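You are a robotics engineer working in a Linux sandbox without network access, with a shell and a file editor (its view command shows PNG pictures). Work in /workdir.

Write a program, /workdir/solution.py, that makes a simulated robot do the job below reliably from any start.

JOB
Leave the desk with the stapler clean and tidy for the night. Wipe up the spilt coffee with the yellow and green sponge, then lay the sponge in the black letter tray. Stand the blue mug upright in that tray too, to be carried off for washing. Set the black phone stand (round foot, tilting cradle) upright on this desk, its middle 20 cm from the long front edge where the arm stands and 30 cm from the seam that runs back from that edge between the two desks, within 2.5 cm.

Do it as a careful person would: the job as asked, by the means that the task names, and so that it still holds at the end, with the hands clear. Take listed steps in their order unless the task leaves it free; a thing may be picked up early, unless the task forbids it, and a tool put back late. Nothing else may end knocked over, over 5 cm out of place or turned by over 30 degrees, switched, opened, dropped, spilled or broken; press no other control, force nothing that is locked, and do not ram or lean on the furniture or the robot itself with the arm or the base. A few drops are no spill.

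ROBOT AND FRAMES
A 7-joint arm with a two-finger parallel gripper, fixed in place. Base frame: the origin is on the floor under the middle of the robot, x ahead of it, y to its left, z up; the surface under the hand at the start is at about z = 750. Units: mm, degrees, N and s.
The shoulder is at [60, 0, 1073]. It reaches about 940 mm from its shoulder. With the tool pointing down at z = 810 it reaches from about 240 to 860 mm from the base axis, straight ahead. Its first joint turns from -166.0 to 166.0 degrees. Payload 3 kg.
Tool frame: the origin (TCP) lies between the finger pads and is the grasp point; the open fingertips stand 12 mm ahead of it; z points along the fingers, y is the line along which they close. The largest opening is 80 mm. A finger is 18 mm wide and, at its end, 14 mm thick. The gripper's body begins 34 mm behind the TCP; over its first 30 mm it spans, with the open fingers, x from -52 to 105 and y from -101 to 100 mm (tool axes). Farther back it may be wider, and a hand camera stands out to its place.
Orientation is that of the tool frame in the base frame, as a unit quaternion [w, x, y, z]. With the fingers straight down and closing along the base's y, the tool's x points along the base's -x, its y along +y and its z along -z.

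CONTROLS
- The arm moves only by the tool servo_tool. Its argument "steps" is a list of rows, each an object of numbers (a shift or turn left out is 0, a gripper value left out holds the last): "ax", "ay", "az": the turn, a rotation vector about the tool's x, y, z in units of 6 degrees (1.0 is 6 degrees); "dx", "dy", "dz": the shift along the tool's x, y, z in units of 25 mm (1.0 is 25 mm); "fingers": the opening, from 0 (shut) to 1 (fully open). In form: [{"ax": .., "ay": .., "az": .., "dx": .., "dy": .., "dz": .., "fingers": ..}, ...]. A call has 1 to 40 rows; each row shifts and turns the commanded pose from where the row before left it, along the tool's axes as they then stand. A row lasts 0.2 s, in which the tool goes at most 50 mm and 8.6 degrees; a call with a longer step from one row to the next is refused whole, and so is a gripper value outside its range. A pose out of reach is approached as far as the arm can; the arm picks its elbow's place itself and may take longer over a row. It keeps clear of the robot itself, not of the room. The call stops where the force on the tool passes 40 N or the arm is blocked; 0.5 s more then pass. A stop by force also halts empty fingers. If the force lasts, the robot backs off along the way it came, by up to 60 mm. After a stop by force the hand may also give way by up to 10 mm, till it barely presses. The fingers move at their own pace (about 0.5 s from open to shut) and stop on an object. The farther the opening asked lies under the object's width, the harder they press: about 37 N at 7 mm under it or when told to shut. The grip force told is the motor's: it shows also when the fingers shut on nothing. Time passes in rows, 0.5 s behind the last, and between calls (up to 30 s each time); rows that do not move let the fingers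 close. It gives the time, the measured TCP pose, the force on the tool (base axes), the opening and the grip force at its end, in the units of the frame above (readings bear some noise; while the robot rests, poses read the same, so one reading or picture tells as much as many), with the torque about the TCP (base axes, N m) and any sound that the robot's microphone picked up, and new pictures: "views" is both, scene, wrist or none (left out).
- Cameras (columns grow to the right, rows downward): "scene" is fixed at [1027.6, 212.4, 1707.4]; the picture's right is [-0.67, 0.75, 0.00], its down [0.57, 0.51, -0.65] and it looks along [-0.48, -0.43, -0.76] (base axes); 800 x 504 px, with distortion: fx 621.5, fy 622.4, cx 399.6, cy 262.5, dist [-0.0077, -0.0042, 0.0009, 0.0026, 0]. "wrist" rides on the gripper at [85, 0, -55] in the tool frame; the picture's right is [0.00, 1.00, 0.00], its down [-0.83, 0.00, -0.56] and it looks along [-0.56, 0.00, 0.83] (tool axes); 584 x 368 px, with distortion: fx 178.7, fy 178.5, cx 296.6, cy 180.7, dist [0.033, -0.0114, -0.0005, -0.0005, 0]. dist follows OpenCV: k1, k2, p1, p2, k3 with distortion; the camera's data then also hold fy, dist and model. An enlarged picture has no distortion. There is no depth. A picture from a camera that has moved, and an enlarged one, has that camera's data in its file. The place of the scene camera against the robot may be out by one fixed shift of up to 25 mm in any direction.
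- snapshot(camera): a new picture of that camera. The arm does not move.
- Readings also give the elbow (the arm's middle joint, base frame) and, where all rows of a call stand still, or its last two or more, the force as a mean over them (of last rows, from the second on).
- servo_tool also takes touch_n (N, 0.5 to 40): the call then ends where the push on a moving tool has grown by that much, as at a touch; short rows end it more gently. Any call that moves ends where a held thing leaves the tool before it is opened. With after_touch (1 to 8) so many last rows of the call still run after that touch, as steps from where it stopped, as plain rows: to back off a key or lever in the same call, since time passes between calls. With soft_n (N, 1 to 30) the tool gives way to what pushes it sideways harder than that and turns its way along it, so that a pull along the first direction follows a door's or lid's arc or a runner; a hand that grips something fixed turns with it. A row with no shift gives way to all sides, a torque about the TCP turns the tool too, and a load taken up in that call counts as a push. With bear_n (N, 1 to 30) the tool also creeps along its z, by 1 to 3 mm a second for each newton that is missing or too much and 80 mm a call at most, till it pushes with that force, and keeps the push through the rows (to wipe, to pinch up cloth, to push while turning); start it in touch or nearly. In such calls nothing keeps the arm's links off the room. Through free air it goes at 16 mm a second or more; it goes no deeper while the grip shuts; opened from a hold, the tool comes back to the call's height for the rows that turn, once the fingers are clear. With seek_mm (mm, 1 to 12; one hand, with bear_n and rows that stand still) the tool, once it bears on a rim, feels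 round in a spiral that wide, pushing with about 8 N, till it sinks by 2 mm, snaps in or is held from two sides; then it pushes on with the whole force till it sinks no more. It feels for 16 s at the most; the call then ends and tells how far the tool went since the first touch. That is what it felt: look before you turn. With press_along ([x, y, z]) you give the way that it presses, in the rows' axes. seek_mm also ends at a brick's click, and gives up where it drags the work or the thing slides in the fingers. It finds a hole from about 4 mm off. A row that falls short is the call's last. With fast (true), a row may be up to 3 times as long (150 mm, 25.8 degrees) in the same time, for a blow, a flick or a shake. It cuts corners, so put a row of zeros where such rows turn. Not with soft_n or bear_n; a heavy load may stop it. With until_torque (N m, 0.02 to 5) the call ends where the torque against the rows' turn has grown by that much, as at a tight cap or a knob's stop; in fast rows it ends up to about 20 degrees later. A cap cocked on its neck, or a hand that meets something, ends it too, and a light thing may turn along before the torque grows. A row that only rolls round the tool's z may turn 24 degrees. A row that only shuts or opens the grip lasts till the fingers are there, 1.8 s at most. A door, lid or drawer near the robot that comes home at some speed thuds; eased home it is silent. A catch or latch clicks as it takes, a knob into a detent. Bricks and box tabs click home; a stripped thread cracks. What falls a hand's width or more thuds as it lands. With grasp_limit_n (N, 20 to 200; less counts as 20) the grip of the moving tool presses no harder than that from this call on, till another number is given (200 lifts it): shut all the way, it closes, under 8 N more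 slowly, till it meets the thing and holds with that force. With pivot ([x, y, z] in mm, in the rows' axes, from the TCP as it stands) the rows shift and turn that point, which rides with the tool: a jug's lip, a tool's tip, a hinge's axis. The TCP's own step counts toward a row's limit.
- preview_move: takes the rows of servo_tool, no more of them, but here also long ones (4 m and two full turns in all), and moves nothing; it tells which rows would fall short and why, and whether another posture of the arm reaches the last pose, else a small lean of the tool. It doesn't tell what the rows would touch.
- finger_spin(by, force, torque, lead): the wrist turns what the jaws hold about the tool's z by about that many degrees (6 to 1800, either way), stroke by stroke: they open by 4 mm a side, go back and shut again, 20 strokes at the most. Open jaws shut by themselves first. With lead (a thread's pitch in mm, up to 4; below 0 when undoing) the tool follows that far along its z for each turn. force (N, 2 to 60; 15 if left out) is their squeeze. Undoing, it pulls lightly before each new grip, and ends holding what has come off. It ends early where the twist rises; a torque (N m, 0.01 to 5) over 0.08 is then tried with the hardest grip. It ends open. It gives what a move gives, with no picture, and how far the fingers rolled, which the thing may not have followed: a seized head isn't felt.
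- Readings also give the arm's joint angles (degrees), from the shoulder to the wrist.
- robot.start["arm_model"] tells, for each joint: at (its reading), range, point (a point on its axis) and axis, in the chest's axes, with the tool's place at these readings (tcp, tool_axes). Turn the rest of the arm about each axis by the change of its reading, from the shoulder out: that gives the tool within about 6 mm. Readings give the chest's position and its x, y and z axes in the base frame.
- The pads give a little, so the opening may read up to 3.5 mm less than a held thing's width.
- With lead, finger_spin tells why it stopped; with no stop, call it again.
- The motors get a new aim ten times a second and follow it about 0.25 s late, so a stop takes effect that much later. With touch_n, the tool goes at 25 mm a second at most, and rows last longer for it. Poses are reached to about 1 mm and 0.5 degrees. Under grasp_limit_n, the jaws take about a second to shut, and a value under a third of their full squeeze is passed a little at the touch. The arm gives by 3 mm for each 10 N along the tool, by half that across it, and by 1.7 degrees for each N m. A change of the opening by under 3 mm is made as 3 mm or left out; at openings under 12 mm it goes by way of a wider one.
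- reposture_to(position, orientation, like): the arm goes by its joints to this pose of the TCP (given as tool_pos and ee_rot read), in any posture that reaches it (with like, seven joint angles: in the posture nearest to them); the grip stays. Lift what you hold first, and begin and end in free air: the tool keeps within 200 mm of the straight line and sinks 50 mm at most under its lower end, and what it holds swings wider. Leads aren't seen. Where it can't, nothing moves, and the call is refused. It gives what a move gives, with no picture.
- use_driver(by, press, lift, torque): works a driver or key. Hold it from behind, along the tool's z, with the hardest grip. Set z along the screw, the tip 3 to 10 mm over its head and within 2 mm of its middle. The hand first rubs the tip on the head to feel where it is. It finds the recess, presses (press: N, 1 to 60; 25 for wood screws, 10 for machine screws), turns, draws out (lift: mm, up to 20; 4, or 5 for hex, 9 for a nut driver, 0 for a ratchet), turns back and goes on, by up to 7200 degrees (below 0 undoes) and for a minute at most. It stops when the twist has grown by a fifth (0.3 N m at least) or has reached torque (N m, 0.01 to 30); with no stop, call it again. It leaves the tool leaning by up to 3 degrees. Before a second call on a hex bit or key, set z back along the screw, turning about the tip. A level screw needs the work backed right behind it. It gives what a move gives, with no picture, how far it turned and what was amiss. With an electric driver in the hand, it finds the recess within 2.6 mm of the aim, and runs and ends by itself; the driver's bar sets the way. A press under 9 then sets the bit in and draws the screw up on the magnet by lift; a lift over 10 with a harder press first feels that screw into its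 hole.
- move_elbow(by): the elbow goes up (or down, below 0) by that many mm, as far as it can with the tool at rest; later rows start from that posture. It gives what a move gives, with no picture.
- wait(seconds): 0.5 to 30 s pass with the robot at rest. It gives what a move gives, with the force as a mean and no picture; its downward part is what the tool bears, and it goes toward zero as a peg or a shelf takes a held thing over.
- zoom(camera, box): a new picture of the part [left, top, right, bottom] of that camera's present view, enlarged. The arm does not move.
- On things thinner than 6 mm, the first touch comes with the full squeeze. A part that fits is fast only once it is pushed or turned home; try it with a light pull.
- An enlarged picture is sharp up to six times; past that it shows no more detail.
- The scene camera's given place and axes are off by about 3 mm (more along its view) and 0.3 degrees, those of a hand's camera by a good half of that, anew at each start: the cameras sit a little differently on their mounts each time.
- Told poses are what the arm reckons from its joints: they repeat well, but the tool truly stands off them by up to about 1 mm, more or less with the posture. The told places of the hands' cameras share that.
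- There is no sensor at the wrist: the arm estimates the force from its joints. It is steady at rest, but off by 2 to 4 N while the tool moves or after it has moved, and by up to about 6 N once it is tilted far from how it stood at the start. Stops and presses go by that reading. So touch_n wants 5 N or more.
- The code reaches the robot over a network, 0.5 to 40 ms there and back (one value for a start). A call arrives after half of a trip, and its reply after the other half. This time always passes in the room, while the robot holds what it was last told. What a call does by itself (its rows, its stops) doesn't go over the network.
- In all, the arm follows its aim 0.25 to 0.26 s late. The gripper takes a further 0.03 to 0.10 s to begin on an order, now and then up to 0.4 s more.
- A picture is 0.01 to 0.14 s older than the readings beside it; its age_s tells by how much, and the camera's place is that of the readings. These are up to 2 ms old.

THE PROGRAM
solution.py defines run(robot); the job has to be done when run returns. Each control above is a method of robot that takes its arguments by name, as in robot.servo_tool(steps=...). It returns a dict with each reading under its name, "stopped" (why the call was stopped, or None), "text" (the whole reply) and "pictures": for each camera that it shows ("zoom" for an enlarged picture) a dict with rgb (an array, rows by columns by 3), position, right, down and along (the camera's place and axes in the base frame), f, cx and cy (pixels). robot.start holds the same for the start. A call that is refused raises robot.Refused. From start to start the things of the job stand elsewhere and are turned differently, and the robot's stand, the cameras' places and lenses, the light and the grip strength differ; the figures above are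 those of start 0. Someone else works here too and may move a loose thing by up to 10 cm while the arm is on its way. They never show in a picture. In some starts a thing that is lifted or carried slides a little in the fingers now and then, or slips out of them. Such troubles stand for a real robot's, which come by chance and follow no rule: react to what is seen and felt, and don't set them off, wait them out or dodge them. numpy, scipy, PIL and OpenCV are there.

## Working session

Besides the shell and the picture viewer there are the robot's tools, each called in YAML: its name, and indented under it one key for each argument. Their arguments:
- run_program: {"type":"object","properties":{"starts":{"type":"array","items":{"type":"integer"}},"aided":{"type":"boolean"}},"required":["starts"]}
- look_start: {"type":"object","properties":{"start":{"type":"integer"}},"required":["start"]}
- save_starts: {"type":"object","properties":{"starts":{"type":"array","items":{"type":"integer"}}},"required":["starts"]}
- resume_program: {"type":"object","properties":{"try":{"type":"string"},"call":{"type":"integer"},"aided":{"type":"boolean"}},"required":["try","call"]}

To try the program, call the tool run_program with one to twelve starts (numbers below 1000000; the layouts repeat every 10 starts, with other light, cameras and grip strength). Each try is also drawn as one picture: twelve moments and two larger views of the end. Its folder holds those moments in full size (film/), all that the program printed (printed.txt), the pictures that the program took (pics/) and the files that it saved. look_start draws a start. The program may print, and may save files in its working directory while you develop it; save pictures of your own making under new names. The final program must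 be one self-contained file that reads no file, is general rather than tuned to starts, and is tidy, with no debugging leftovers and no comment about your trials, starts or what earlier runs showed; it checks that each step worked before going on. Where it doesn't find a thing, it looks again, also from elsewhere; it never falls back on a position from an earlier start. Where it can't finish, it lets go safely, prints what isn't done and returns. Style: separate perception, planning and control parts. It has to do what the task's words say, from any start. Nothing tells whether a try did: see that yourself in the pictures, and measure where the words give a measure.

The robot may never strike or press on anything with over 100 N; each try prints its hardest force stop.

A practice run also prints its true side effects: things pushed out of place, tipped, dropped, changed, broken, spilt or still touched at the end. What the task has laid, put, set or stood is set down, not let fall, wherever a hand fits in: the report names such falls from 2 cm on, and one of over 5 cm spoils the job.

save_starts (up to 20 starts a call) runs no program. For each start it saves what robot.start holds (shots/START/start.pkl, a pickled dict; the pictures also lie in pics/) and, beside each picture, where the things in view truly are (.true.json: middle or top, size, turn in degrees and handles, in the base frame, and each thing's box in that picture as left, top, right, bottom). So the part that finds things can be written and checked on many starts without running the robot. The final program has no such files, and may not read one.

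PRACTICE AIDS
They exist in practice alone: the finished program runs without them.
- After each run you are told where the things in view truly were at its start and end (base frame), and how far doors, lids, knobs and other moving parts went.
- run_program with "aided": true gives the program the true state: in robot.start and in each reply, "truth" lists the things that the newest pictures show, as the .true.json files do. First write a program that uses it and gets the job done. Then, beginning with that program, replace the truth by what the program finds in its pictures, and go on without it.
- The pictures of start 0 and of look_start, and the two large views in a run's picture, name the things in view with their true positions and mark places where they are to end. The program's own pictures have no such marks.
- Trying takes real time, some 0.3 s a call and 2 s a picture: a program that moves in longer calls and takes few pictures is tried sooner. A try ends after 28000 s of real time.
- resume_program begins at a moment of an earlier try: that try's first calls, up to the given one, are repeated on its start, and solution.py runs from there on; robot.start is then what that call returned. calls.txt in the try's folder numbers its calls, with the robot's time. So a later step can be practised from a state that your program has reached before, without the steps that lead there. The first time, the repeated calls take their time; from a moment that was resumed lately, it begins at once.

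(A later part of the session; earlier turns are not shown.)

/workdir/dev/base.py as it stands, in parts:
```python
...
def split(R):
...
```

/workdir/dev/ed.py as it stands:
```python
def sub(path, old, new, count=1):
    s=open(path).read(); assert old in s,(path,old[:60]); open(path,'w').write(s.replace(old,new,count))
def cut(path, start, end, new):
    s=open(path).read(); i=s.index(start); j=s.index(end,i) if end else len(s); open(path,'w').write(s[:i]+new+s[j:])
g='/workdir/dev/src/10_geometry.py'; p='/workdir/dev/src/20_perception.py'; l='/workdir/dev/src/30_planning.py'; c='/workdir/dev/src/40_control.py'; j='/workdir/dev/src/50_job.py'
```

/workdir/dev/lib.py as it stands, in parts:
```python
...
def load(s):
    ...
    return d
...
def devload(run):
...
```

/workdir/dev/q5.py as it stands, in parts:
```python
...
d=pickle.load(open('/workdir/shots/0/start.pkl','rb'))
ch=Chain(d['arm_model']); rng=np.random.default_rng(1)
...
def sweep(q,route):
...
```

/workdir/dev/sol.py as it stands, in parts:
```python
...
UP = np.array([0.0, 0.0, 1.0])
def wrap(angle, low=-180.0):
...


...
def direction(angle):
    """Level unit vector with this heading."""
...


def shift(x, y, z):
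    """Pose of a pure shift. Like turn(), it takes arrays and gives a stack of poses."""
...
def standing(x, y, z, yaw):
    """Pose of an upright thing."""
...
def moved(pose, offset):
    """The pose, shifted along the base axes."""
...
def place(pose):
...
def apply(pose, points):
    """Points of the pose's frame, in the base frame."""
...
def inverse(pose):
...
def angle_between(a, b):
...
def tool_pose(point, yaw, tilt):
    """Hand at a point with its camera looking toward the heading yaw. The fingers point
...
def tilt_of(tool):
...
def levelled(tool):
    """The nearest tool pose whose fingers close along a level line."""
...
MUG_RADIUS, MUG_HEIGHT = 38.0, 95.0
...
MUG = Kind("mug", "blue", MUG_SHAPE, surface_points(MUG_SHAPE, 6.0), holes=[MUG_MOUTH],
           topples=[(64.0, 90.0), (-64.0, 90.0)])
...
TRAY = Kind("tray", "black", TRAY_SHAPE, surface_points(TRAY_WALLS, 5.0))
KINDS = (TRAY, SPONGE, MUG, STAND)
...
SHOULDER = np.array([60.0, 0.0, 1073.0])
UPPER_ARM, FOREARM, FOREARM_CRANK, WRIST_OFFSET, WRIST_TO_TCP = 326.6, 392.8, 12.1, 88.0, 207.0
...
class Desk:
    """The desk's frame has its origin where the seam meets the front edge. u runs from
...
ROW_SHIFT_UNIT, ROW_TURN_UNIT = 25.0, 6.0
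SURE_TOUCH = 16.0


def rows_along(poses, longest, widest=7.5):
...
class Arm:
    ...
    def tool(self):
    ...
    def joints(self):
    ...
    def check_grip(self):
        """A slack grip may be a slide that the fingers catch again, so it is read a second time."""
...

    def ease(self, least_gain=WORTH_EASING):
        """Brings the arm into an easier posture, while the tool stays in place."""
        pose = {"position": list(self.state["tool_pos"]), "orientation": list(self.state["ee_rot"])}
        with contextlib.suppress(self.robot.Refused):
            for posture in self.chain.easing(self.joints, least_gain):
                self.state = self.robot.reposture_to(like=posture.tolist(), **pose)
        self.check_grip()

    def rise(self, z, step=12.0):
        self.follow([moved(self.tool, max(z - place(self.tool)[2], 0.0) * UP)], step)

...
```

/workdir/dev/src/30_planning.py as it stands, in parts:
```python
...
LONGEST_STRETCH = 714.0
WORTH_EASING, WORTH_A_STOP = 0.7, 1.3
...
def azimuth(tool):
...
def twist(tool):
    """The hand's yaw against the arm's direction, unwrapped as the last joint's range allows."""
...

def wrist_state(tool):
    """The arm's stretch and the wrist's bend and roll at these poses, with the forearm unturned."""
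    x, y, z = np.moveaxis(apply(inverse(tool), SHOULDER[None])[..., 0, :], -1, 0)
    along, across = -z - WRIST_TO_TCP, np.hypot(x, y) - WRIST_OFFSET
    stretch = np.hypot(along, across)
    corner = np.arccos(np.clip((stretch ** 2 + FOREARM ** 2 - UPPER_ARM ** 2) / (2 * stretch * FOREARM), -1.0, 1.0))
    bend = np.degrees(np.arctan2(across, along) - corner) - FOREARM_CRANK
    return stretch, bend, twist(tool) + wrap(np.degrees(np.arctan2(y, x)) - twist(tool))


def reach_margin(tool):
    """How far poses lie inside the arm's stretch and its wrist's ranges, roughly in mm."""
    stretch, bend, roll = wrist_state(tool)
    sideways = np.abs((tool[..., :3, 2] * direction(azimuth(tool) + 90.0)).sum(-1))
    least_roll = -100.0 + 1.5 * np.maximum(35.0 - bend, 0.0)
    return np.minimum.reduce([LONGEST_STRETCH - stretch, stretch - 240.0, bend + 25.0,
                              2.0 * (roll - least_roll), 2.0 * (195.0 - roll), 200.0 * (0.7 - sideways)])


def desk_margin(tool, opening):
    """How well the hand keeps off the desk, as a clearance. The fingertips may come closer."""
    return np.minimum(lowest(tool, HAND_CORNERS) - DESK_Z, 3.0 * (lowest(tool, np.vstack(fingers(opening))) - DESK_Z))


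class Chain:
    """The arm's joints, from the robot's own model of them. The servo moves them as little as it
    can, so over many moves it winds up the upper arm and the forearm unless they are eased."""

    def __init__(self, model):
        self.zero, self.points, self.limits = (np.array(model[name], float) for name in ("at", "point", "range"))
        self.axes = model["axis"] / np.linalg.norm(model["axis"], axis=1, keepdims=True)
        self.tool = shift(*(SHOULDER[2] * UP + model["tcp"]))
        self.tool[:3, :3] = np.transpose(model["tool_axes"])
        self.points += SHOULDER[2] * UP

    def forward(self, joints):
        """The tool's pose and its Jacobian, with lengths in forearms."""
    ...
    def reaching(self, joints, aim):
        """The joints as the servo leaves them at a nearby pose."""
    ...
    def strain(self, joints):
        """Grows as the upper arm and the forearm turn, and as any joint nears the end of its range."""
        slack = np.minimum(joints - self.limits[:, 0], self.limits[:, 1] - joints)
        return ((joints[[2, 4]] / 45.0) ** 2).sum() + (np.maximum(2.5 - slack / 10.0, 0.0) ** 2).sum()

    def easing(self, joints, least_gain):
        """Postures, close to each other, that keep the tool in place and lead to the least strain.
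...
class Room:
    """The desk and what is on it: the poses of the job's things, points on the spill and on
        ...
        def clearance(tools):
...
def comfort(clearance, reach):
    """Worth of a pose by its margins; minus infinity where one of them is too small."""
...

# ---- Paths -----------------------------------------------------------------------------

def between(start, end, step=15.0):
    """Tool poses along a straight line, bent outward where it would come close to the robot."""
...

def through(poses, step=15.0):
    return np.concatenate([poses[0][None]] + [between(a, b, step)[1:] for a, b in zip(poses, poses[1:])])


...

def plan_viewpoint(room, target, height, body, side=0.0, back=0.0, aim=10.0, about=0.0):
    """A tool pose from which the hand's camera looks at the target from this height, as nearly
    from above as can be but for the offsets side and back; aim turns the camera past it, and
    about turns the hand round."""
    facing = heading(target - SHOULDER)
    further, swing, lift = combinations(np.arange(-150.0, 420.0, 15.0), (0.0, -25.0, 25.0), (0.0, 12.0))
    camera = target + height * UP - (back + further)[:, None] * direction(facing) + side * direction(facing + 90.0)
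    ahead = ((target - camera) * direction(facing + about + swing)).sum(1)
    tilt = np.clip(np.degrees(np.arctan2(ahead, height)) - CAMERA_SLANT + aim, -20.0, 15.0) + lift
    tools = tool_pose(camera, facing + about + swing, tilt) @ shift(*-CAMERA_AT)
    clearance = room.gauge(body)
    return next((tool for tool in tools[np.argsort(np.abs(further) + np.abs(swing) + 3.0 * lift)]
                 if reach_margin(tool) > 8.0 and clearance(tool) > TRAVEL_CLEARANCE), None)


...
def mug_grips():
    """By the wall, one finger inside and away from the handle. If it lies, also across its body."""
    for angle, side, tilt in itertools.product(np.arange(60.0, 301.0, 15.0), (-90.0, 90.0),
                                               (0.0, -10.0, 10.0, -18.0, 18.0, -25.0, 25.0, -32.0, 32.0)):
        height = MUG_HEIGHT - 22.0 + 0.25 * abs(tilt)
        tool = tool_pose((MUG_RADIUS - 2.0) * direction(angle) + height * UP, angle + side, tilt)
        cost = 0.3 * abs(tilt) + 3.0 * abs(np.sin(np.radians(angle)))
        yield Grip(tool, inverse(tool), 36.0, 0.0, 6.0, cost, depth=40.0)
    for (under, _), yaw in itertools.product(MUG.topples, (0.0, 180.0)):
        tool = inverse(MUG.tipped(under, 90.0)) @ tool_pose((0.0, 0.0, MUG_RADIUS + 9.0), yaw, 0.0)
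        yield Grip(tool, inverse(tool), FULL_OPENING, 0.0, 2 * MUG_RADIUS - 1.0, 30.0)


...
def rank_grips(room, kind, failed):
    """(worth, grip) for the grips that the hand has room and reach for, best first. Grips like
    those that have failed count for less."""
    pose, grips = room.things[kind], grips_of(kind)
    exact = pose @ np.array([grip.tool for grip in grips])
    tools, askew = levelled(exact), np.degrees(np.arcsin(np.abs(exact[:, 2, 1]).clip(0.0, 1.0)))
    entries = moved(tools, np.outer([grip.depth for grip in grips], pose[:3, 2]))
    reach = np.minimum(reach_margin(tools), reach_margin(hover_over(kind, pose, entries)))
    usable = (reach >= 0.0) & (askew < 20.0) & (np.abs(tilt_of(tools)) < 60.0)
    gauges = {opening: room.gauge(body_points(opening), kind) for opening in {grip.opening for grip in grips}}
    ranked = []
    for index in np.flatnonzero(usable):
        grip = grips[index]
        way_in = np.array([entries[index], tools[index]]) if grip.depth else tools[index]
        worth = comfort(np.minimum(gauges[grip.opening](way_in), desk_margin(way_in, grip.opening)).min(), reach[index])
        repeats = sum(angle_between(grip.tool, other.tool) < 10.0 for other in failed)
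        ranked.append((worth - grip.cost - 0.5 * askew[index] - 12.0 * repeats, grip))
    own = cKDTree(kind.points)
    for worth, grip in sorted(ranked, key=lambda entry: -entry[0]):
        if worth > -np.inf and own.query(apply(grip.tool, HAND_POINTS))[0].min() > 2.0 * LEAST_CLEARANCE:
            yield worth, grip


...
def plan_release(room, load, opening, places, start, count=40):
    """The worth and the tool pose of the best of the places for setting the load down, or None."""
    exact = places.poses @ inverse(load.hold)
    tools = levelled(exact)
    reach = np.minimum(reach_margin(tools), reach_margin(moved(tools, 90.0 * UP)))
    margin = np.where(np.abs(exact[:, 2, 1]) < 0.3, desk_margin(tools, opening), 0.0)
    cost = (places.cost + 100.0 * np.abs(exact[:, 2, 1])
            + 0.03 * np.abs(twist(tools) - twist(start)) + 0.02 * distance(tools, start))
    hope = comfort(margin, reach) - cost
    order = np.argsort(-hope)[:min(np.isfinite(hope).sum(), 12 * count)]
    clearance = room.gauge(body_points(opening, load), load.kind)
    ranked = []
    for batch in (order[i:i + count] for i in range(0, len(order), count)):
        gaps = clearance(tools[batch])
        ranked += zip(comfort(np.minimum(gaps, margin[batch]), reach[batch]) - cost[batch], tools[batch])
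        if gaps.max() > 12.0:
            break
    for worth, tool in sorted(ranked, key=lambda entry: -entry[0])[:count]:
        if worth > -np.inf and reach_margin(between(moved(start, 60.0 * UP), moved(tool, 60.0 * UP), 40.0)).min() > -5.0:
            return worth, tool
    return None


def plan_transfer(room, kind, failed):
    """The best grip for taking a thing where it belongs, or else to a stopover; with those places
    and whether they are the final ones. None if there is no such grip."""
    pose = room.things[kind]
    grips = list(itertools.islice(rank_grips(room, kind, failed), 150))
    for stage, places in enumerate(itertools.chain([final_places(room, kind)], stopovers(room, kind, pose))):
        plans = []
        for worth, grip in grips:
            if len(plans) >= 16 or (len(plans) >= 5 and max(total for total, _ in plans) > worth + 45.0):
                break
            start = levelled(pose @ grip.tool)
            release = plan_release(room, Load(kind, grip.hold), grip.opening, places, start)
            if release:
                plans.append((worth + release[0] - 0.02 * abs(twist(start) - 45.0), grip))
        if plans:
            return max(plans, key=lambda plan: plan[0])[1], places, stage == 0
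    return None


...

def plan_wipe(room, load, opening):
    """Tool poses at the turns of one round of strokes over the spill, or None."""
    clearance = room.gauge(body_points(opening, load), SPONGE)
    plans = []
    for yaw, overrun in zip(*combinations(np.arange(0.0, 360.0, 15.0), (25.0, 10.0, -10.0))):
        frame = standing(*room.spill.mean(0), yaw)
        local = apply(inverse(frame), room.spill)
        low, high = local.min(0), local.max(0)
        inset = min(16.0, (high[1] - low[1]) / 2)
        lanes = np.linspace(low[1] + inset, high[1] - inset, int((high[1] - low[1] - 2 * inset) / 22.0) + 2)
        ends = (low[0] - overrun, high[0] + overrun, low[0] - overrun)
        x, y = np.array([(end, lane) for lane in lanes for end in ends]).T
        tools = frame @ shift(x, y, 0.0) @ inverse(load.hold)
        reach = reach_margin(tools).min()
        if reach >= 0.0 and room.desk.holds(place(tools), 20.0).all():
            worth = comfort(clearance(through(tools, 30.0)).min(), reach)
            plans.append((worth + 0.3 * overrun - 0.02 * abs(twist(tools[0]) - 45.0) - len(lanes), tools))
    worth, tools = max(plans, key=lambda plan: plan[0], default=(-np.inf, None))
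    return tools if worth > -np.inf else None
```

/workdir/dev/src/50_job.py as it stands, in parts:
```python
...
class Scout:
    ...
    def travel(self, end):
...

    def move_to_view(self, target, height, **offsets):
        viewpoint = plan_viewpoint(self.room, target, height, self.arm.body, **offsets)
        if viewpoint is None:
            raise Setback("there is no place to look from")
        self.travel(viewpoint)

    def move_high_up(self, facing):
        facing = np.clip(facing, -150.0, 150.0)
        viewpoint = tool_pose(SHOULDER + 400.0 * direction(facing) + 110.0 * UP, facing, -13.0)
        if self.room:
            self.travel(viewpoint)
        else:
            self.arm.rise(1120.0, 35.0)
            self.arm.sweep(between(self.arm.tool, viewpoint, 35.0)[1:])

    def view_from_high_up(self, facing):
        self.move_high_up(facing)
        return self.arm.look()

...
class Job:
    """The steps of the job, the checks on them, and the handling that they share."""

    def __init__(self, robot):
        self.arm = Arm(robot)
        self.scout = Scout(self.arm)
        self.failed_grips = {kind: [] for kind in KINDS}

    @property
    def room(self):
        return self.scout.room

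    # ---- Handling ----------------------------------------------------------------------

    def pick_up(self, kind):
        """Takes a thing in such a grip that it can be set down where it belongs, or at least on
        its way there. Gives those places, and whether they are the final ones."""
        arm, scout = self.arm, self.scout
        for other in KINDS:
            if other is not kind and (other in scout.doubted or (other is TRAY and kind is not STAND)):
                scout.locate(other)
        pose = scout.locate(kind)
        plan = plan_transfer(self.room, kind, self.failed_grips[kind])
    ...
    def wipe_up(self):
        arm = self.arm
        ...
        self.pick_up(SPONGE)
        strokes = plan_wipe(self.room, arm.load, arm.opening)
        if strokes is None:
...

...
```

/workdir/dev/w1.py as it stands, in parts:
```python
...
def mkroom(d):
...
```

```bash
cd /workdir/dev && for s in 140 143 144 148; do echo == $s; python3 - $s <<'E'
import re,sys
L=open('/workdir/runs/024_start%s/log.txt'%sys.argv[1]).read().splitlines()
L=[l for l in L if 'servo' in l or 'REPOST' in l or re.search(r'\] [A-Z_]+( |$)',l)]
show=set()
for i,l in enumerate(L):
    m=re.search(r'q \[([^\]]*)\]',l)
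    if m:
        q=eval(m.group(1))
        if abs(q[2])>90 or abs(q[4])>85: show|={i-2,i-1,i,i+1}
for i in sorted(show)[:22]: print(re.sub(r' F .* q',' q',re.sub(' +',' ',L[i]))[:120])
E
done
```

```text
== 140
[139 273.8] STAND_IS_IN_PLACE
[139 273.8] LOCATE phone stand
[140 276.2] servo 9 [497, -135] 922.7 q [-128, 8, 109, 149, -8, 29, -30] 
[141 277.1] REPOSTURE [-123, 12, 103, 149, -14, 29, -26] [-126, 9, 106, 149, -10, 29, -29] 
[142 278.2] REPOSTURE [-118, 19, 96, 148, -27, 32, -16] [-117, 19, 95, 148, -29, 32, -15] 
[143 280.4] servo 8 [492, -157] 981.1 q [-121, 14, 103, 134, -16, 60, 6] 
[145 282.2] servo 6 [518, -40] 981.0 q [-113, 9, 108, 134, -8, 59, 13] 
[146 283.1] REPOSTURE [-109, 11, 104, 134, -11, 60, 16] [-109, 11, 104, 134, -10, 60, 15] 
[147 284.1] REPOSTURE [-101, 21, 98, 133, -21, 62, 24] [-101, 22, 98, 133, -22, 62, 24] 
[149 286.0] servo 6 [420, -19] 1010.5 q [-137, 48, 132, 161, -46, 55, 44] 
[150 286.9] REPOSTURE [-133, 51, 129, 160, -50, 58, 47] [-132, 52, 128, 160, -51, 59, 48] 
[151 287.8] REPOSTURE [-124, 60, 123, 159, -58, 67, 53] [-124, 61, 122, 159, -58, 67, 53] 
[152 288.9] REPOSTURE [-117, 71, 118, 158, -66, 77, 58] [-117, 71, 118, 158, -65, 77, 57] 
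[153 289.6] servo 1 [420, -18] 1010.8 q [-117, 71, 118, 158, -66, 76, 58] 
[155 291.4] servo 6 [394, -136] 1010.5 q [-134, 79, 116, 157, -68, 81, 39] 
[156 291.4] DESK_IS_CLEAN
[157 296.5] servo 6 [484, -217] 959.2 q [-117, 71, 99, 137, -74, 79, 40] 
[158 297.6] REPOSTURE [-118, 63, 98, 137, -69, 72, 38] [-119, 61, 97, 138, -68, 70, 38] 
== 143
[122 226.3] STAND_IS_IN_PLACE
[122 226.3] LOCATE phone stand
[123 230.3] servo 17 [205, 443] 963.0 q [-39, 9, 111, 139, -12, 48, -8] 
[124 231.2] REPOSTURE [-34, 11, 106, 139, -15, 49, -6] [-32, 13, 105, 139, -17, 49, -4] 
[125 232.2] REPOSTURE [-26, 20, 99, 138, -26, 52, 2] [-26, 20, 99, 138, -27, 52, 3] 
[126 233.3] servo 3 [213, 440] 981.2 q [-24, 17, 97, 132, -20, 62, 8] 
[128 235.1] servo 6 [96, 465] 980.6 q [-11, 12, 98, 133, -12, 60, 16] 
[130 236.9] servo 5 [77, 379] 1007.5 q [-46, 41, 132, 157, -40, 52, 39] 
[131 237.7] REPOSTURE [-44, 42, 130, 157, -42, 53, 40] [-43, 42, 130, 157, -43, 54, 41] 
[132 238.7] REPOSTURE [-35, 51, 122, 156, -52, 61, 47] [-34, 51, 122, 156, -52, 61, 47] 
[133 239.6] REPOSTURE [-27, 61, 117, 154, -60, 70, 53] [-28, 60, 118, 154, -59, 69, 52] 
[134 240.4] servo 1 [75, 367] 1009.9 q [-31, 62, 120, 158, -61, 68, 54] 
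[136 242.2] servo 6 [193, 342] 1010.7 q [-46, 71, 117, 157, -64, 74, 36] 
[137 242.2] DESK_IS_CLEAN
[138 247.2] servo 6 [270, 433] 959.1 q [-27, 61, 97, 137, -68, 70, 38] 
[139 248.3] REPOSTURE [-29, 48, 95, 138, -58, 59, 33] [-29, 46, 95, 138, -56, 58, 32] 
== 144
[ 45 63.0] servo 15 [377, -310] 971.1 q [-38, 0, -6, 132, 0, 66, 1] 
[ 47 65.8] servo 1 [377, -310] 971.3 q [-38, 0, -6, 132, 0, 66, 1] 
[ 48 69.3] servo 15 [354, -287] 827.5 q [-38, 9, -3, 152, 86, 17, -126] 
[ 50 73.5] servo 18 {'touch_n': 7.0} [351, -287] 773.6 q [-43, 20, 1, 146, 102, 16, -144] 
[ 52 75.1] servo 1 [351, -287] 774.6 q [-43, 19, 1, 146, 102, 16, -144] 
[ 53 76.4] servo 4 [351, -287] 798.6 q [-42, 14, 1, 149, 95, 16, -136] 
[ 55 79.7] servo 9 [456, -337] 798.7 q [-37, 26, 3, 132, 91, 6, -109] 
[ 56 80.6] REPOSTURE [-47, 26, 14, 132, 89, 2, -109] [-45, 26, 12, 132, 90, 3, -110] 
[141 258.2] STAND_IS_IN_PLACE
[141 258.2] LOCATE phone stand
[142 259.7] servo 5 [394, -166] 886.4 q [-146, 26, 104, 167, -7, 13, -68] 
[143 260.6] REPOSTURE [-145, 26, 102, 167, -10, 13, -66] [-146, 26, 104, 167, -7, 13, -68] 
[145 262.7] REPOSTURE [-142, 35, 92, 165, -40, 17, -45] [-142, 35, 92, 165, -41, 17, -44] 
[146 263.7] REPOSTURE [-141, 42, 88, 163, -54, 22, -35] [-141, 42, 88, 163, -54, 22, -35] 
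[147 265.5] servo 6 [387, -180] 921.8 q [-153, 35, 110, 162, -48, 33, -10] 
[148 266.2] REPOSTURE [-152, 37, 109, 162, -51, 35, -9] [-152, 36, 109, 162, -50, 34, -10] 
[149 267.2] REPOSTURE [-147, 47, 103, 161, -61, 43, -2] [-146, 48, 103, 161, -62, 43, -2] 
[150 268.3] REPOSTURE [-143, 59, 100, 159, -70, 54, 4] [-144, 58, 100, 160, -70, 53, 3] 
[151 270.8] servo 10 [377, -202] 980.1 q [-140, 48, 111, 146, -44, 74, 27] 
[153 272.6] servo 6 [425, -93] 981.2 q [-126, 42, 113, 147, -37, 69, 39] 
[155 274.0] servo 4 [368, -69] 1000.4 q [-144, 58, 130, 164, -47, 67, 48] 
[156 274.9] REPOSTURE [-138, 64, 125, 163, -52, 72, 52] [-138, 64, 125, 163, -53, 73, 52] 
== 148
[120 234.8] STAND_IS_IN_PLACE
[120 234.8] LOCATE phone stand
[121 236.3] servo 5 [388, -163] 885.1 q [-146, 27, 102, 166, -19, 19, -66] 
[122 237.2] REPOSTURE [-145, 29, 100, 165, -25, 20, -62] [-145, 30, 99, 165, -26, 20, -61] 
[123 238.3] REPOSTURE [-143, 35, 94, 164, -39, 23, -52] [-143, 36, 94, 164, -40, 23, -51] 
[124 239.3] REPOSTURE [-141, 44, 90, 162, -53, 29, -43] [-141, 44, 90, 162, -53, 29, -42] 
[125 241.0] servo 6 [383, -178] 919.6 q [-152, 37, 109, 162, -48, 36, -17] 
[126 241.8] REPOSTURE [-151, 39, 108, 162, -51, 37, -15] [-150, 40, 107, 162, -52, 38, -15] 
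[127 242.8] REPOSTURE [-146, 49, 102, 160, -61, 46, -8] [-146, 49, 102, 160, -61, 46, -8] 
[128 243.8] REPOSTURE [-143, 61, 99, 159, -70, 56, -3] [-143, 60, 100, 159, -69, 55, -4] 
[129 246.5] servo 11 [376, -208] 980.8 q [-140, 48, 110, 146, -45, 74, 28] 
[131 248.3] servo 6 [425, -99] 980.7 q [-126, 43, 112, 147, -38, 69, 40] 
[133 249.7] servo 4 [370, -75] 1000.6 q [-144, 58, 129, 163, -47, 67, 47] 
[134 250.6] REPOSTURE [-138, 63, 125, 162, -52, 72, 51] [-138, 64, 124, 162, -53, 73, 52] 
[135 251.6] REPOSTURE [-131, 74, 120, 161, -60, 83, 57] [-131, 74, 120, 161, -60, 82, 57] 
[137 253.3] servo 6 [321, -184] 999.5 q [-148, 82, 117, 160, -64, 89, 38] 
[138 253.3] DESK_IS_CLEAN
[139 257.9] servo 6 [402, -272] 950.4 q [-132, 74, 100, 141, -72, 83, 41] 
[140 259.0] REPOSTURE [-134, 63, 99, 142, -66, 74, 38] [-134, 60, 99, 142, -64, 72, 37] 
```

```bash
cd /workdir/dev && cat > q11.py <<'E'
exec(open('q5.py').read().split('N=0;')[0])
import re,sol
def poses_of(run):
    P=[]
    for l in open(run+'/log.txt'):
        m=re.search(r'servo (\d+)(.*) q \[([^\]]*)\]',l)
        if 'fell short' in l: break
        if m: P.append((levelled(ch.forward(np.array(eval(m.group(3)),float))[0]),'touch' in m.group(2) or int(m.group(1))>=40))
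    return P
runs=sorted(glob.glob('/workdir/runs/023*')+glob.glob('/workdir/runs/024*')+glob.glob('/workdir/runs/020*'))
data=[poses_of(r) for r in runs]
def trial(s3,s5,p3=2):
    def strain(self,joints):
        sl=np.minimum(joints-self.limits[:,0],self.limits[:,1]-joints)
        return abs(joints[2]/s3)**p3+(joints[4]/s5)**2+(np.maximum(2.5-sl/10,0)**2).sum()
    Chain.strain=strain; out=[]
    for r,P in zip(runs,data):
        q=np.array(d['joint angles'],float); T=ch.forward(q)[0]; n=0; w=np.full(7,99.); m3=m5=0
        for pose,plain in P:
            if np.linalg.norm(place(pose)-place(T))<6 and angle_between(pose,T)<3: continue
            route=between(T,pose,30)[1:]
            if plain:
                for p in route: q=ch.reaching(q,p)
            else:
                q,k,w2=sweep(q,route); n+=k; w=np.minimum(w,w2)
            T=pose; m3=max(m3,abs(q[2])); m5=max(m5,abs(q[4]))
        out.append((m3,m5,np.delete(w,3).min(),n))
    out=np.array(out); print(s3,s5,p3,'q3',out[:,0].astype(int),'\n   q5',out[:,1].astype(int),'\n   slack',out[:,2].astype(int),'rep mean %.1f'%out[:,3].mean(),flush=True)
for a in sys.argv[1:]: trial(*eval(a))
E
(python3 q11.py 45,45 35,55 > o1.txt & python3 q11.py 30,60 40,55,4 > o2.txt; wait); cat o1.txt o2.txt
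```

```text
45 45 2 q3 [  65 2328  110   53   66   69   59  118  118   27   68   32   63  119   56  106   66  119  120   62  120] 
   q5 [ 47 296  99  21  37  51  50  66  67 127  55  34  36  63  61 112  60  64 101  27  67] 
   slack [   29 -2551    -9    25    22    27     9    16    23    -2    22    27    32    11    14   -11    30    27    12    24    13] rep mean 35.3
35 55 2 q3 [  65 1318  108   43   69  121   59  118  116   27   44   30   63  119  788  110   61  116  119   59  119] 
   q5 [  48 1194  102   38   37   64   40   64   70  125   76   31   61   65  764  103   60   69  101   66   75] 
   slack [   29 -3653   -10    26    22    25    12    14    17     1    23    25    31    14 -3256   -10    31    15    14    24    13] rep mean 52.3
30 60 2 q3 [ 66 148  37  35  69  30  59 117  31  19  30  29  63  35 650 108  24  23 119  26  27] 
   q5 [ 34 185  77  47  40  72  40  64  69 137  77  37  62  63 494 103  66  67 102  71  63] 
   slack [  30 -221   23   26   23   26   12   13   28    0   22   26   31   40 -907  -22   31   28   12   23   39] rep mean 27.4
40 55 4 q3 [ 66 539  83  38  46  39  59 116  38  35  39  35  47  43  41  91  32  33 117  34  34] 
   q5 [ 42 464  92  31  69  62  43  69  57 122  65  42  66  59 111  96  56  59 102  62  59] 
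   slack [   28 -3876   -27    23    26    27    13     5    28    25    23    27    31    40    20   -26    31    28     3    24    38] rep mean 31.4
```

```bash
cd /workdir/dev && cat > q12.py <<'E'
exec(open('q11.py').read().split('def trial')[0])
s3,s5=30,60
def strain(self,joints):
    sl=np.minimum(joints-self.limits[:,0],self.limits[:,1]-joints)
    return abs(joints[2]/s3)**2+(joints[4]/s5)**2+(np.maximum(2.5-sl/10,0)**2).sum()
Chain.strain=strain
for idx in (7,15,18,1,14):
    q=np.array(d['joint angles'],float); T=ch.forward(q)[0]; hist=[]
    for pose,plain in data[idx]:
        if np.linalg.norm(place(pose)-place(T))<6 and angle_between(pose,T)<3: continue
        route=between(T,pose,30)[1:]
        if plain:
            for p in route: q=ch.reaching(q,p)
        else: q,k,w2=sweep(q,route)
        T=pose; hist.append('%s r%.0f z%.0f tw%.0f t%.0f %s'%(plain,np.linalg.norm((place(T)-SHOULDER)[:2]),place(T)[2],twist(T),tilt_of(T),q.astype(int)))
        if abs(q[2])>90 or abs(q[4])>125: print(runs[idx][-12:]); print('\n'.join(hist[-5:])); break
E
python3 q12.py
```

```text
023_start142
False r441 z830 tw66 t30 [-98  40  63 151 -31  11 -62]
False r393 z828 tw75 t30 [-108   41   67  156  -34   16  -70]
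True r390 z803 tw74 t30 [-101   42   60  156  -36   11  -70]
False r391 z857 tw74 t30 [-116   40   77  158  -32   19  -69]
False r404 z925 tw38 t8 [-131   38  102  154  -53   41   -2]
024_start140
False r726 z1015 tw4 t10 [-15  97  -1 -35   2 107  -3]
False r818 z864 tw14 t27 [-12 108   0 -23   7  69 -16]
True r815 z800 tw14 t26 [-12 112   0 -20   7  63 -16]
False r814 z822 tw14 t26 [-12 111   0 -22   7  66 -16]
False r454 z827 tw64 t26 [  37   81  105  -94  -72   82 -111]
024_start144
False r369 z825 tw74 t35 [-124   44   67  161  -31   14  -77]
True r371 z804 tw75 t35 [-118   44   61  159  -32   11  -78]
False r372 z856 tw75 t35 [-132   44   77  161  -29   19  -76]
False r375 z889 tw59 t24 [-141   52   86  161  -65   30  -27]
False r376 z922 tw40 t11 [-141   70   97  158  -76   63    6]
020_start114
False r414 z802 tw47 t24 [ -51   14   10  148   92   13 -134]
False r436 z795 tw31 t23 [ -49   19   10  142  109    6 -133]
False r481 z795 tw6 t23 [ -22   25  -11  133  118    2 -111]
False r534 z797 tw-18 t24 [-36  32   5 123  98 -15 -70]
False r581 z802 tw-43 t25 [-37  45   4  95 133 -32 -86]
023_start149
False r468 z799 tw72 t24 [ -69   19    8  140   59   23 -129]
False r479 z799 tw41 t24 [ -66   21   15  139   84    9 -121]
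False r489 z798 tw11 t24 [ -36   24   -4  132  114    2 -115]
False r496 z796 tw-18 t23 [-11  31 -20 130 111  -3 -74]
False r520 z801 tw-47 t24 [-24  38  -2 110 132 -27 -75]
```

```bash
cd /workdir/dev && python3 - <<'E'
from ed import *
cut(l,'def wrist_state(tool):','def desk_margin','''def wrist_state(tool):
    """The arm's stretch and the wrist's bend and roll at these poses, with the forearm unturned."""
    x, y, z = np.moveaxis(apply(inverse(tool), SHOULDER[None])[..., 0, :], -1, 0)
    along, across = -z - WRIST_TO_TCP, np.hypot(x, y) - WRIST_OFFSET
    stretch = np.hypot(along, across)
    corner = np.arccos(np.clip((stretch ** 2 + FOREARM ** 2 - UPPER_ARM ** 2) / (2 * stretch * FOREARM), -1.0, 1.0))
    bend = np.degrees(np.arctan2(across, along) - corner) - FOREARM_CRANK
    return stretch, bend, twist(tool) + wrap(np.degrees(np.arctan2(y, x)) - twist(tool))


def in_arm_plane(tool):
    """The poses, turned about the wrist into the upright plane of the arm."""
    wrist = tool @ shift(0.0, 0.0, -WRIST_TO_TCP)
    outward = (tool[..., :3, 2] * direction(azimuth(wrist))).sum(-1)
    tilt = np.degrees(np.arctan2(outward, -tool[..., 2, 2]))
    return tool_pose(place(wrist), azimuth(wrist), tilt) @ shift(0.0, 0.0, WRIST_TO_TCP)


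def reach_margin(tool):
    """How far poses lie inside the arm's stretch and its wrist's ranges, roughly in mm."""
    stretch, bend, roll = wrist_state(tool)
    least_roll = -100.0 + 1.5 * np.maximum(35.0 - bend, 0.0)
    sideways = np.abs((tool[..., :3, 2] * direction(azimuth(tool) + 90.0)).sum(-1))
    return np.minimum.reduce([LONGEST_STRETCH - stretch, stretch - 240.0, 200.0 * (0.7 - sideways),
                              0.6 * (wrist_state(in_arm_plane(tool))[1] + 25.0),
                              2.0 * (roll - least_roll), 2.0 * (195.0 - roll)])


def reach_on_way(start, end):
    """The least reach margin between two poses, a little above them."""
    return reach_margin(between(moved(start, 50.0 * UP), moved(end, 50.0 * UP), 40.0)).min()


''')
sub(l,"return ((joints[[2, 4]] / 45.0) ** 2).sum()","return ((joints[[2, 4]] / (32.0, 55.0)) ** 2).sum()")
sub(l,'''    for worth, tool in sorted(ranked, key=lambda entry: -entry[0])[:count]:
        if worth > -np.inf and reach_margin(between(moved(start, 60.0 * UP), moved(tool, 60.0 * UP), 40.0)).min() > -5.0:
            return worth, tool
    return None
''','''    ranked = [(worth + way_worth(start, tool), tool) for worth, tool in sorted(ranked, key=first, reverse=True)[:count]]
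    return best_of(ranked)
''')
cut(l,'def reach_on_way','def desk_margin','')
sub(l,'''def through(poses''','''def way_worth(start, end):
    """Worth of the way between two poses by its reach; minus infinity if the arm cannot go it."""
    reach = reach_margin(between(moved(start, 50.0 * UP), moved(end, 50.0 * UP), 40.0)).min()
    return 0.5 * (min(reach, 30.0) - 30.0) if reach > -5.0 else -np.inf


def through(poses''')
sub(l,'''# ---- Paths ----''','''def best_first(options):
    """The possible ones among (worth, option) pairs, sorted."""
    return sorted((pair for pair in options if pair[0] > -np.inf), key=lambda pair: -pair[0])


# ---- Paths ----''')
sub(l,'''    ranked = [(worth + way_worth(start, tool), tool) for worth, tool in sorted(ranked, key=first, reverse=True)[:count]]
    return best_of(ranked)
''','''    ranked = best_first((worth + way_worth(start, tool), tool) for worth, tool in best_first(ranked)[:count])
    return ranked[0] if ranked else None
''')
sub(l,'''    for worth, grip in sorted(ranked, key=lambda entry: -entry[0]):
        if worth > -np.inf and own.query''','''    for worth, grip in best_first(ranked):
        if own.query''')
sub(l,"return max(plans, key=lambda plan: plan[0])[1], places, stage == 0","return best_first(plans)[0][1], places, stage == 0")
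sub(l,"def plan_wipe(room, load, opening):","def plan_wipe(room, load, opening, start):")
sub(l,'''            worth = comfort(clearance(through(tools, 30.0)).min(), reach)
            plans.append((worth + 0.3 * overrun - 0.02 * abs(twist(tools[0]) - 45.0) - len(lanes), tools))
    worth, tools = max(plans, key=lambda plan: plan[0], default=(-np.inf, None))
    return tools if worth > -np.inf else None''','''            worth = comfort(clearance(through(tools, 30.0)).min(), reach) + way_worth(start, tools[0])
            plans.append((worth + 0.3 * overrun - 0.02 * abs(twist(tools[0]) - 45.0) - len(lanes), tools))
    return next((tools for _, tools in best_first(plans)), None)''')
sub(j,"plan_wipe(self.room, arm.load, arm.opening)","plan_wipe(self.room, arm.load, arm.opening, arm.tool)")
sub(l,'''    for angle, side, tilt in itertools.product(np.arange(60.0, 301.0, 15.0), (-90.0, 90.0),
                                               (0.0, -10.0, 10.0, -18.0, 18.0, -25.0, 25.0, -32.0, 32.0)):
        height = MUG_HEIGHT - 22.0 + 0.25 * abs(tilt)
''','''    tilts = np.array([10.0, 18.0, 25.0, 32.0, 40.0, 47.0])
    for angle, side, tilt in itertools.product(np.arange(60.0, 301.0, 15.0), (-90.0, 90.0), np.r_[0.0, tilts, -tilts]):
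        height = MUG_HEIGHT - 22.0 + 0.25 * abs(tilt) + 0.4 * max(abs(tilt) - 32.0, 0.0)
''')
sub(l,"        cost = 0.3 * abs(tilt) + 3.0 * abs(np.sin(np.radians(angle)))\n","        cost = 0.3 * abs(tilt) + 0.7 * max(abs(tilt) - 32.0, 0.0) + 3.0 * abs(np.sin(np.radians(angle)))\n")
E
cat exp.sh inject.py w1.py | head -70; cat > q13.py <<'E'
from w1 import *
d=devload('024_start141')
for r in (880,895,905,912,918,924):
  o=[]
  for yaw in range(0,360,45):
    room=mkroom(d); room.things[MUG]=standing(*(np.r_[SHOULDER[:2],750]+r*direction(59.)),yaw); t=time.time()
    plan=plan_transfer(room,MUG,[])
    if not plan: o.append('NONE'); continue
    G=levelled(room.things[MUG]@plan[0].tool); o.append('tw%.0f t%.0f rm%.0f %s'%(twist(G),tilt_of(G),reach_margin(G),'F' if plan[2] else 's'))
  print(r,o,'%.1f'%(time.time()-t),flush=True)
E
python3 q13.py
```

```text
#!/bin/bash
# exp.sh FILE : library + experiment as solution.py
cd /workdir/dev; cat src/*.py $1 > ../solution.py

# ---- development only: drop the load on purpose, to practise the recovery ----
_TARGET={'stand':STAND,'mug':MUG}['@KIND@']; _FORCE=@FORCE@; _armed=[True]
_steps=Job.steps
def _some(self):
    s=_steps(self); return [s[3]] if _TARGET is STAND else s[1:3]
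Job.steps=_some
_travel=Scout.travel
def _dropping(self,end):
    arm=self.arm
    if not(_armed[0] and arm.load and arm.load.kind is _TARGET): return _travel(self,end)
    _armed[0]=False
    rng=np.random.default_rng(int(np.asarray(arm.robot.start['pictures']['scene']['rgb'],np.int64).sum()))
    route=plan_route(self.room,arm.tool,end,arm.opening,arm.load)
    low=lowest(route,arm.body)-DESK_Z
    if rng.random()<_FORCE:
        n=int(len(route)*(rng.uniform(0.4,0.9) if _TARGET is STAND else rng.choice([0.2,0.3,1.0])))-1
        arm.sweep(route[1:n+1]); how='tip'
        for _ in range(30):
            ax=rng.choice(['x','y']); ang=rng.choice([-1,1])*(55 if _TARGET is STAND else 50)
            T=arm.tool@turn(ax,ang); T=moved(T,(DESK_Z+(15 if low[n]<50 else 75)-lowest(T,arm.body))*UP)
            if wrist_state(T)[0]<700 and wrist_state(T)[1]>-15 and self.room.gauge(arm.body)(T)>15 and lowest(T,apply(arm.load.hold,_TARGET.corners))<DESK_Z+(40 if low[n]<50 else 90): break
        else: T=arm.tool
        back=arm.tool
        with contextlib.suppress(Setback): arm.follow([moved(back,30*UP),moved(T,30*UP),T])
        ld=arm.load; arm.load=None; arm.set_fingers(min(arm.opening+25,80)); arm.servo([moved(arm.tool,70*UP),moved(back,50*UP)],30.); arm.load=ld
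        _log('INJECT tip',ax,ang,n,len(route))
    else:
        w=np.where(low>35,3.,0.5); w[:2]=0; n=rng.choice(len(route),p=w/w.sum())
        arm.sweep(route[1:max(n-2,2)])
        rows=rows_along([arm.tool,*route[max(n-2,2):n+3]],35.) or [{}]
        for r in rows[len(rows)//2-(len(rows)>2):]: r['fingers']=min(arm.opening+8,80)/80
        arm.state=arm.call('servo_tool',steps=rows); arm.set_fingers(0.0)
        _log('INJECT slip',n,len(route),'low',int(low[n]))
    arm.check_grip(); return _travel(self,end)
Scout.travel=_dropping
from lib import *
def mkroom(d):
    D=d['desk']; room=Room(Desk(D['corner'],D['inward'],D['along'],D['depth']))
    for k,v in d['things'].items(): room.things[K[k]]=v
    room.spill=d['spill']; room.clutter=d['clutter']; return room
if __name__=='__main__':
  for run,calls in (('018_start115',(155,157,159,161)),('018_start117',(131,133,135,137))):
    d=devload(run); room=mkroom(d); room.things.pop(STAND,None)
    views=[devview(d['by'][c]) for c in calls]
    tr=[t for t in d['by'][calls[0]]['truth'] if t['name'].startswith('phone stand')]
    print([(t['name'],t.get('centre'),t.get('yaw'),t.get('tilt')) for t in tr])
    sc=Scout(None); sc.room=room
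    target=np.array(tr[0]['centre'],float)+[15,-10,0]
    spots=sc.likely_spots(STAND,views,target); print(np.round(spots))
    iso=[sc.isolate(v,STAND,spots[0]) for v in views]
    t=time.time(); s=fit_fallen(STAND,iso,spots[:3],750,room.clutter); print(time.time()-t)
    print(STAND.middle(s.pose),place(s.pose),yaw_of(s.pose),lean_of(s.pose),s.match,s.seen)
    viz.tile([overlay(v,STAND,s.pose) for v in views],2,'t%s.png'%run[-1],W=584)
    room.things[STAND]=s.pose
    t=time.time(); plan=plan_transfer(room,STAND,[]); print('transfer',time.time()-t, plan and (plan[0][2:],plan[2],len(plan[1].poses)))
    if plan:
        T=levelled(s.pose@plan[0].tool); print(place(T),twist(T),tilt_of(T))
        r=plan_release(room,Load(STAND,plan[0].hold),plan[0].opening,plan[1],T); print(r[0],place(r[1]),twist(r[1]),tilt_of(r[1]),lean_of(r[1]@plan[0].hold))
880 ['tw29 t32 rm17 F', 'tw29 t32 rm17 F', 'tw29 t32 rm17 F', 'tw-12 t32 rm16 F', 'tw138 t-32 rm12 F', 'tw14 t32 rm16 F', 'tw29 t32 rm17 F', 'tw29 t40 rm25 F'] 4.6
895 ['tw29 t40 rm14 F', 'tw29 t40 rm14 F', 'tw29 t40 rm14 F', 'tw-27 t47 rm21 F', 'tw-12 t47 rm18 F', 'tw14 t40 rm14 F', 'tw29 t40 rm14 F', 'tw14 t40 rm14 F'] 2.8
905 ['tw29 t47 rm12 F', 'tw29 t47 rm12 F', 'tw-27 t47 rm13 F', 'tw-27 t47 rm13 F', 'tw-12 t47 rm10 F', 'tw-27 t47 rm13 F', 'tw29 t47 rm12 F', 'tw29 t47 rm12 F'] 1.1
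912 ['tw29 t47 rm6 F', 'tw29 t47 rm6 F', 'tw-27 t47 rm6 F', 'tw-27 t47 rm6 F', 'tw-12 t47 rm3 F', 'tw14 t47 rm4 F', 'tw29 t47 rm6 F', 'tw29 t47 rm6 F'] 0.3
918 ['NONE', 'NONE', 'NONE', 'NONE', 'NONE', 'NONE', 'NONE', 'NONE'] 0.0
924 ['NONE', 'NONE', 'NONE', 'NONE', 'NONE', 'NONE', 'NONE', 'NONE'] 0.0
```

```bash
cd /workdir/dev && python3 - <<'E'
from ed import *
cut(l,'def way_worth','def through','''def way_worth(start, end):
    """What speaks against the way between two poses, by its reach; minus infinity if the arm cannot go it."""
    reach = np.minimum(reach_margin(between(moved(start, 50.0 * UP), moved(end, 50.0 * UP), 40.0)), 30.0)
    return 0.5 * (reach.min() - reach[[0, -1]].min()) if reach.min() > -5.0 else -np.inf


''')
sub(l,'''    ranked = best_first((worth + way_worth(start, tool), tool) for worth, tool in best_first(ranked)[:count])
    return ranked[0] if ranked else None
''','''    plans = []
    for worth, tool in best_first(ranked)[:count]:
        if plans and plans[0][0] > worth - 1.0:
            break
        plans = best_first(plans + [(worth + way_worth(start, tool), tool)])
    return plans[0] if plans else None
''')
sub(l,'''def plan_viewpoint(room''','''def high_viewpoint(facing):
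    """A tool pose from which the hand's camera overlooks the room in this direction."""
    facing = np.clip(facing, -150.0, 150.0)
    return tool_pose(SHOULDER + 400.0 * direction(facing) + 110.0 * UP, facing, -13.0)


def plan_viewpoint(room''')
cut(c,'    def ease(self','    def rise(self','''    def reposture(self, pose, postures):
        """Goes by the joints through the postures, as far as the robot accepts them."""
        orientation = np.roll(Rotation.from_matrix(pose[:3, :3]).as_quat(), 1).tolist()
        with contextlib.suppress(self.robot.Refused):
            for posture in postures:
                self.state = self.robot.reposture_to(position=place(pose).tolist(), orientation=orientation,
                                                     like=[float(angle) for angle in posture])
        self.check_grip()

    def ease(self, least_gain=WORTH_EASING):
        """Brings the arm into an easier posture, while the tool stays in place."""
        self.reposture(self.tool, self.chain.easing(self.joints, least_gain))

    def unwind(self):
        """Swings the arm into its plain posture, if the hand is high enough for that to be safe."""
        if place(self.tool)[2] > SAFE_TO_SWING:
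            pose = high_viewpoint(azimuth(self.tool))
            self.reposture(pose, [(azimuth(pose), -20.0, 0.0, 120.0, 0.0, 90.0, 0.0)])

''')
sub(c,"SURE_TOUCH = 16.0\n","SURE_TOUCH = 16.0\nSAFE_TO_SWING = 1080.0\n")
sub(c,'''    @property
    def opening(self):''','''    @property
    def is_wound_up(self):
        """Whether the upper arm or the forearm has turned so far that easing cannot bring it back."""
        return abs(self.joints[2]) > 90.0 or abs(self.joints[4]) > 120.0

    @property
    def opening(self):''')
sub(j,'''    def move_to_view(self, target, height, **offsets):
''','''    def move_to_view(self, target, height, **offsets):
        if self.arm.is_wound_up and not self.arm.load:
            with contextlib.suppress(Setback):
                self.move_high_up(azimuth(self.arm.tool))
            self.arm.unwind()
''')
cut(j,'    def move_high_up(self','    def view_from_high_up','''    def move_high_up(self, facing):
        if self.room:
            self.travel(high_viewpoint(facing))
        else:
            self.arm.rise(1120.0, 35.0)
            self.arm.sweep(between(self.arm.tool, high_viewpoint(facing), 35.0)[1:])

''')
E
cat > x2.py <<'E'

def run(robot):
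    import pickle,glob
    d=pickle.load(open(glob.glob('/workdir/runs/@RUN@/dev.pkl')[0],'rb'))
    st=dict(d['start']); st.update({k:v for k,v in robot.start.items() if k!='pictures'})
    class P:
        start=st; Refused=robot.Refused
        def __getattr__(s,n):
            def f(**k):
                try: o=getattr(robot,n)(**k)
                except robot.Refused as e: print(n,'REFUSED',str(e)[:200]); raise
                print(n[:5],np.round(o['tool_pos']).astype(int).tolist(),np.round(o['joint angles']).astype(int).tolist(),o['stopped'] or ''); return o
            return f
    job=Job(P()); D=d['desk']; room=job.scout.room=Room(Desk(D['corner'],D['inward'],D['along'],D['depth']))
    for k in KINDS:
        if k.name in d['things']: room.things[k]=d['things'][k.name]
    room.clutter=d['clutter']
    job.scout.move_to_view(place(room.things[TRAY]),420.,back=60.)
E
sed 's/@RUN@/023_start144/' x2.py > /tmp/x2.py; ./exp.sh /tmp/x2.py; ls /workdir/runs/023_start144; sed -n 60,68p /workdir/runs/023_start144/calls.txt
```

```text
calls.txt
dev.pkl
film
film.png
log.txt
pics
printed.txt
solution.py
60 84.2 s servo_tool
61 86.8 s servo_tool
62 87.5 s servo_tool
63 89.3 s servo_tool
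64 90.5 s servo_tool
65 92.0 s servo_tool
66 92.9 s servo_tool
67 94.0 s servo_tool
68 94.9 s servo_tool
```

```bash
cd /workdir/dev && cat > mkx.py <<'E'
import pickle,glob,sys,base64,zlib,numpy as np
d=pickle.load(open(glob.glob('/workdir/runs/%s/dev.pkl'%sys.argv[1])[0],'rb'))
st={k:v for k,v in d['start'].items() if k in('arm_model',)}
w=dict(d['start']['pictures']['wrist']); w['rgb']=np.zeros_like(np.asarray(w['rgb'])); st['pictures']={'wrist':w}
off=[p['offset'] for p in d['pics']][-1]
blob=base64.b64encode(zlib.compress(pickle.dumps(dict(start=st,desk=d['desk'],things=d['things'],clutter=np.empty((0,3)),spill=d['spill'],offset=off)))).decode()
print('''

def _setup(robot):
    import pickle,base64,zlib
    d=pickle.loads(zlib.decompress(base64.b64decode(%r)))
    st=dict(d['start']); st.update({k:v for k,v in robot.start.items() if k!='pictures'})
    class P:
        start=st; Refused=robot.Refused
        def __getattr__(s,n):
            def f(**k):
                try: o=getattr(robot,n)(**k)
                except robot.Refused as e: print(n,'REFUSED',str(e)[:200]); raise
                if 'tool_pos' in o and n not in('snapshot','zoom'): print(n[:5],np.round(o['tool_pos']).astype(int).tolist(),np.round(o['joint angles']).astype(int).tolist(),o['width'],(o['stopped'] or '')[:30])
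                return o
            return f
    job=Job(P()); D=d['desk']; room=job.scout.room=Room(Desk(D['corner'],D['inward'],D['along'],D['depth']))
    for k in KINDS:
        if k.name in d['things']: room.things[k]=d['things'][k.name]
    room.spill=d['spill']; job.arm.camera_offset=d['offset']
    return job,room

def run(robot):
    job,room=_setup(robot)
    %s
'''%(blob,sys.argv[2]))
E
python3 mkx.py 023_start144 "job.scout.move_to_view(place(room.things[TRAY]),420.,back=60.)" > /tmp/x2.py; ./exp.sh /tmp/x2.py
```

```text
(no output)
```

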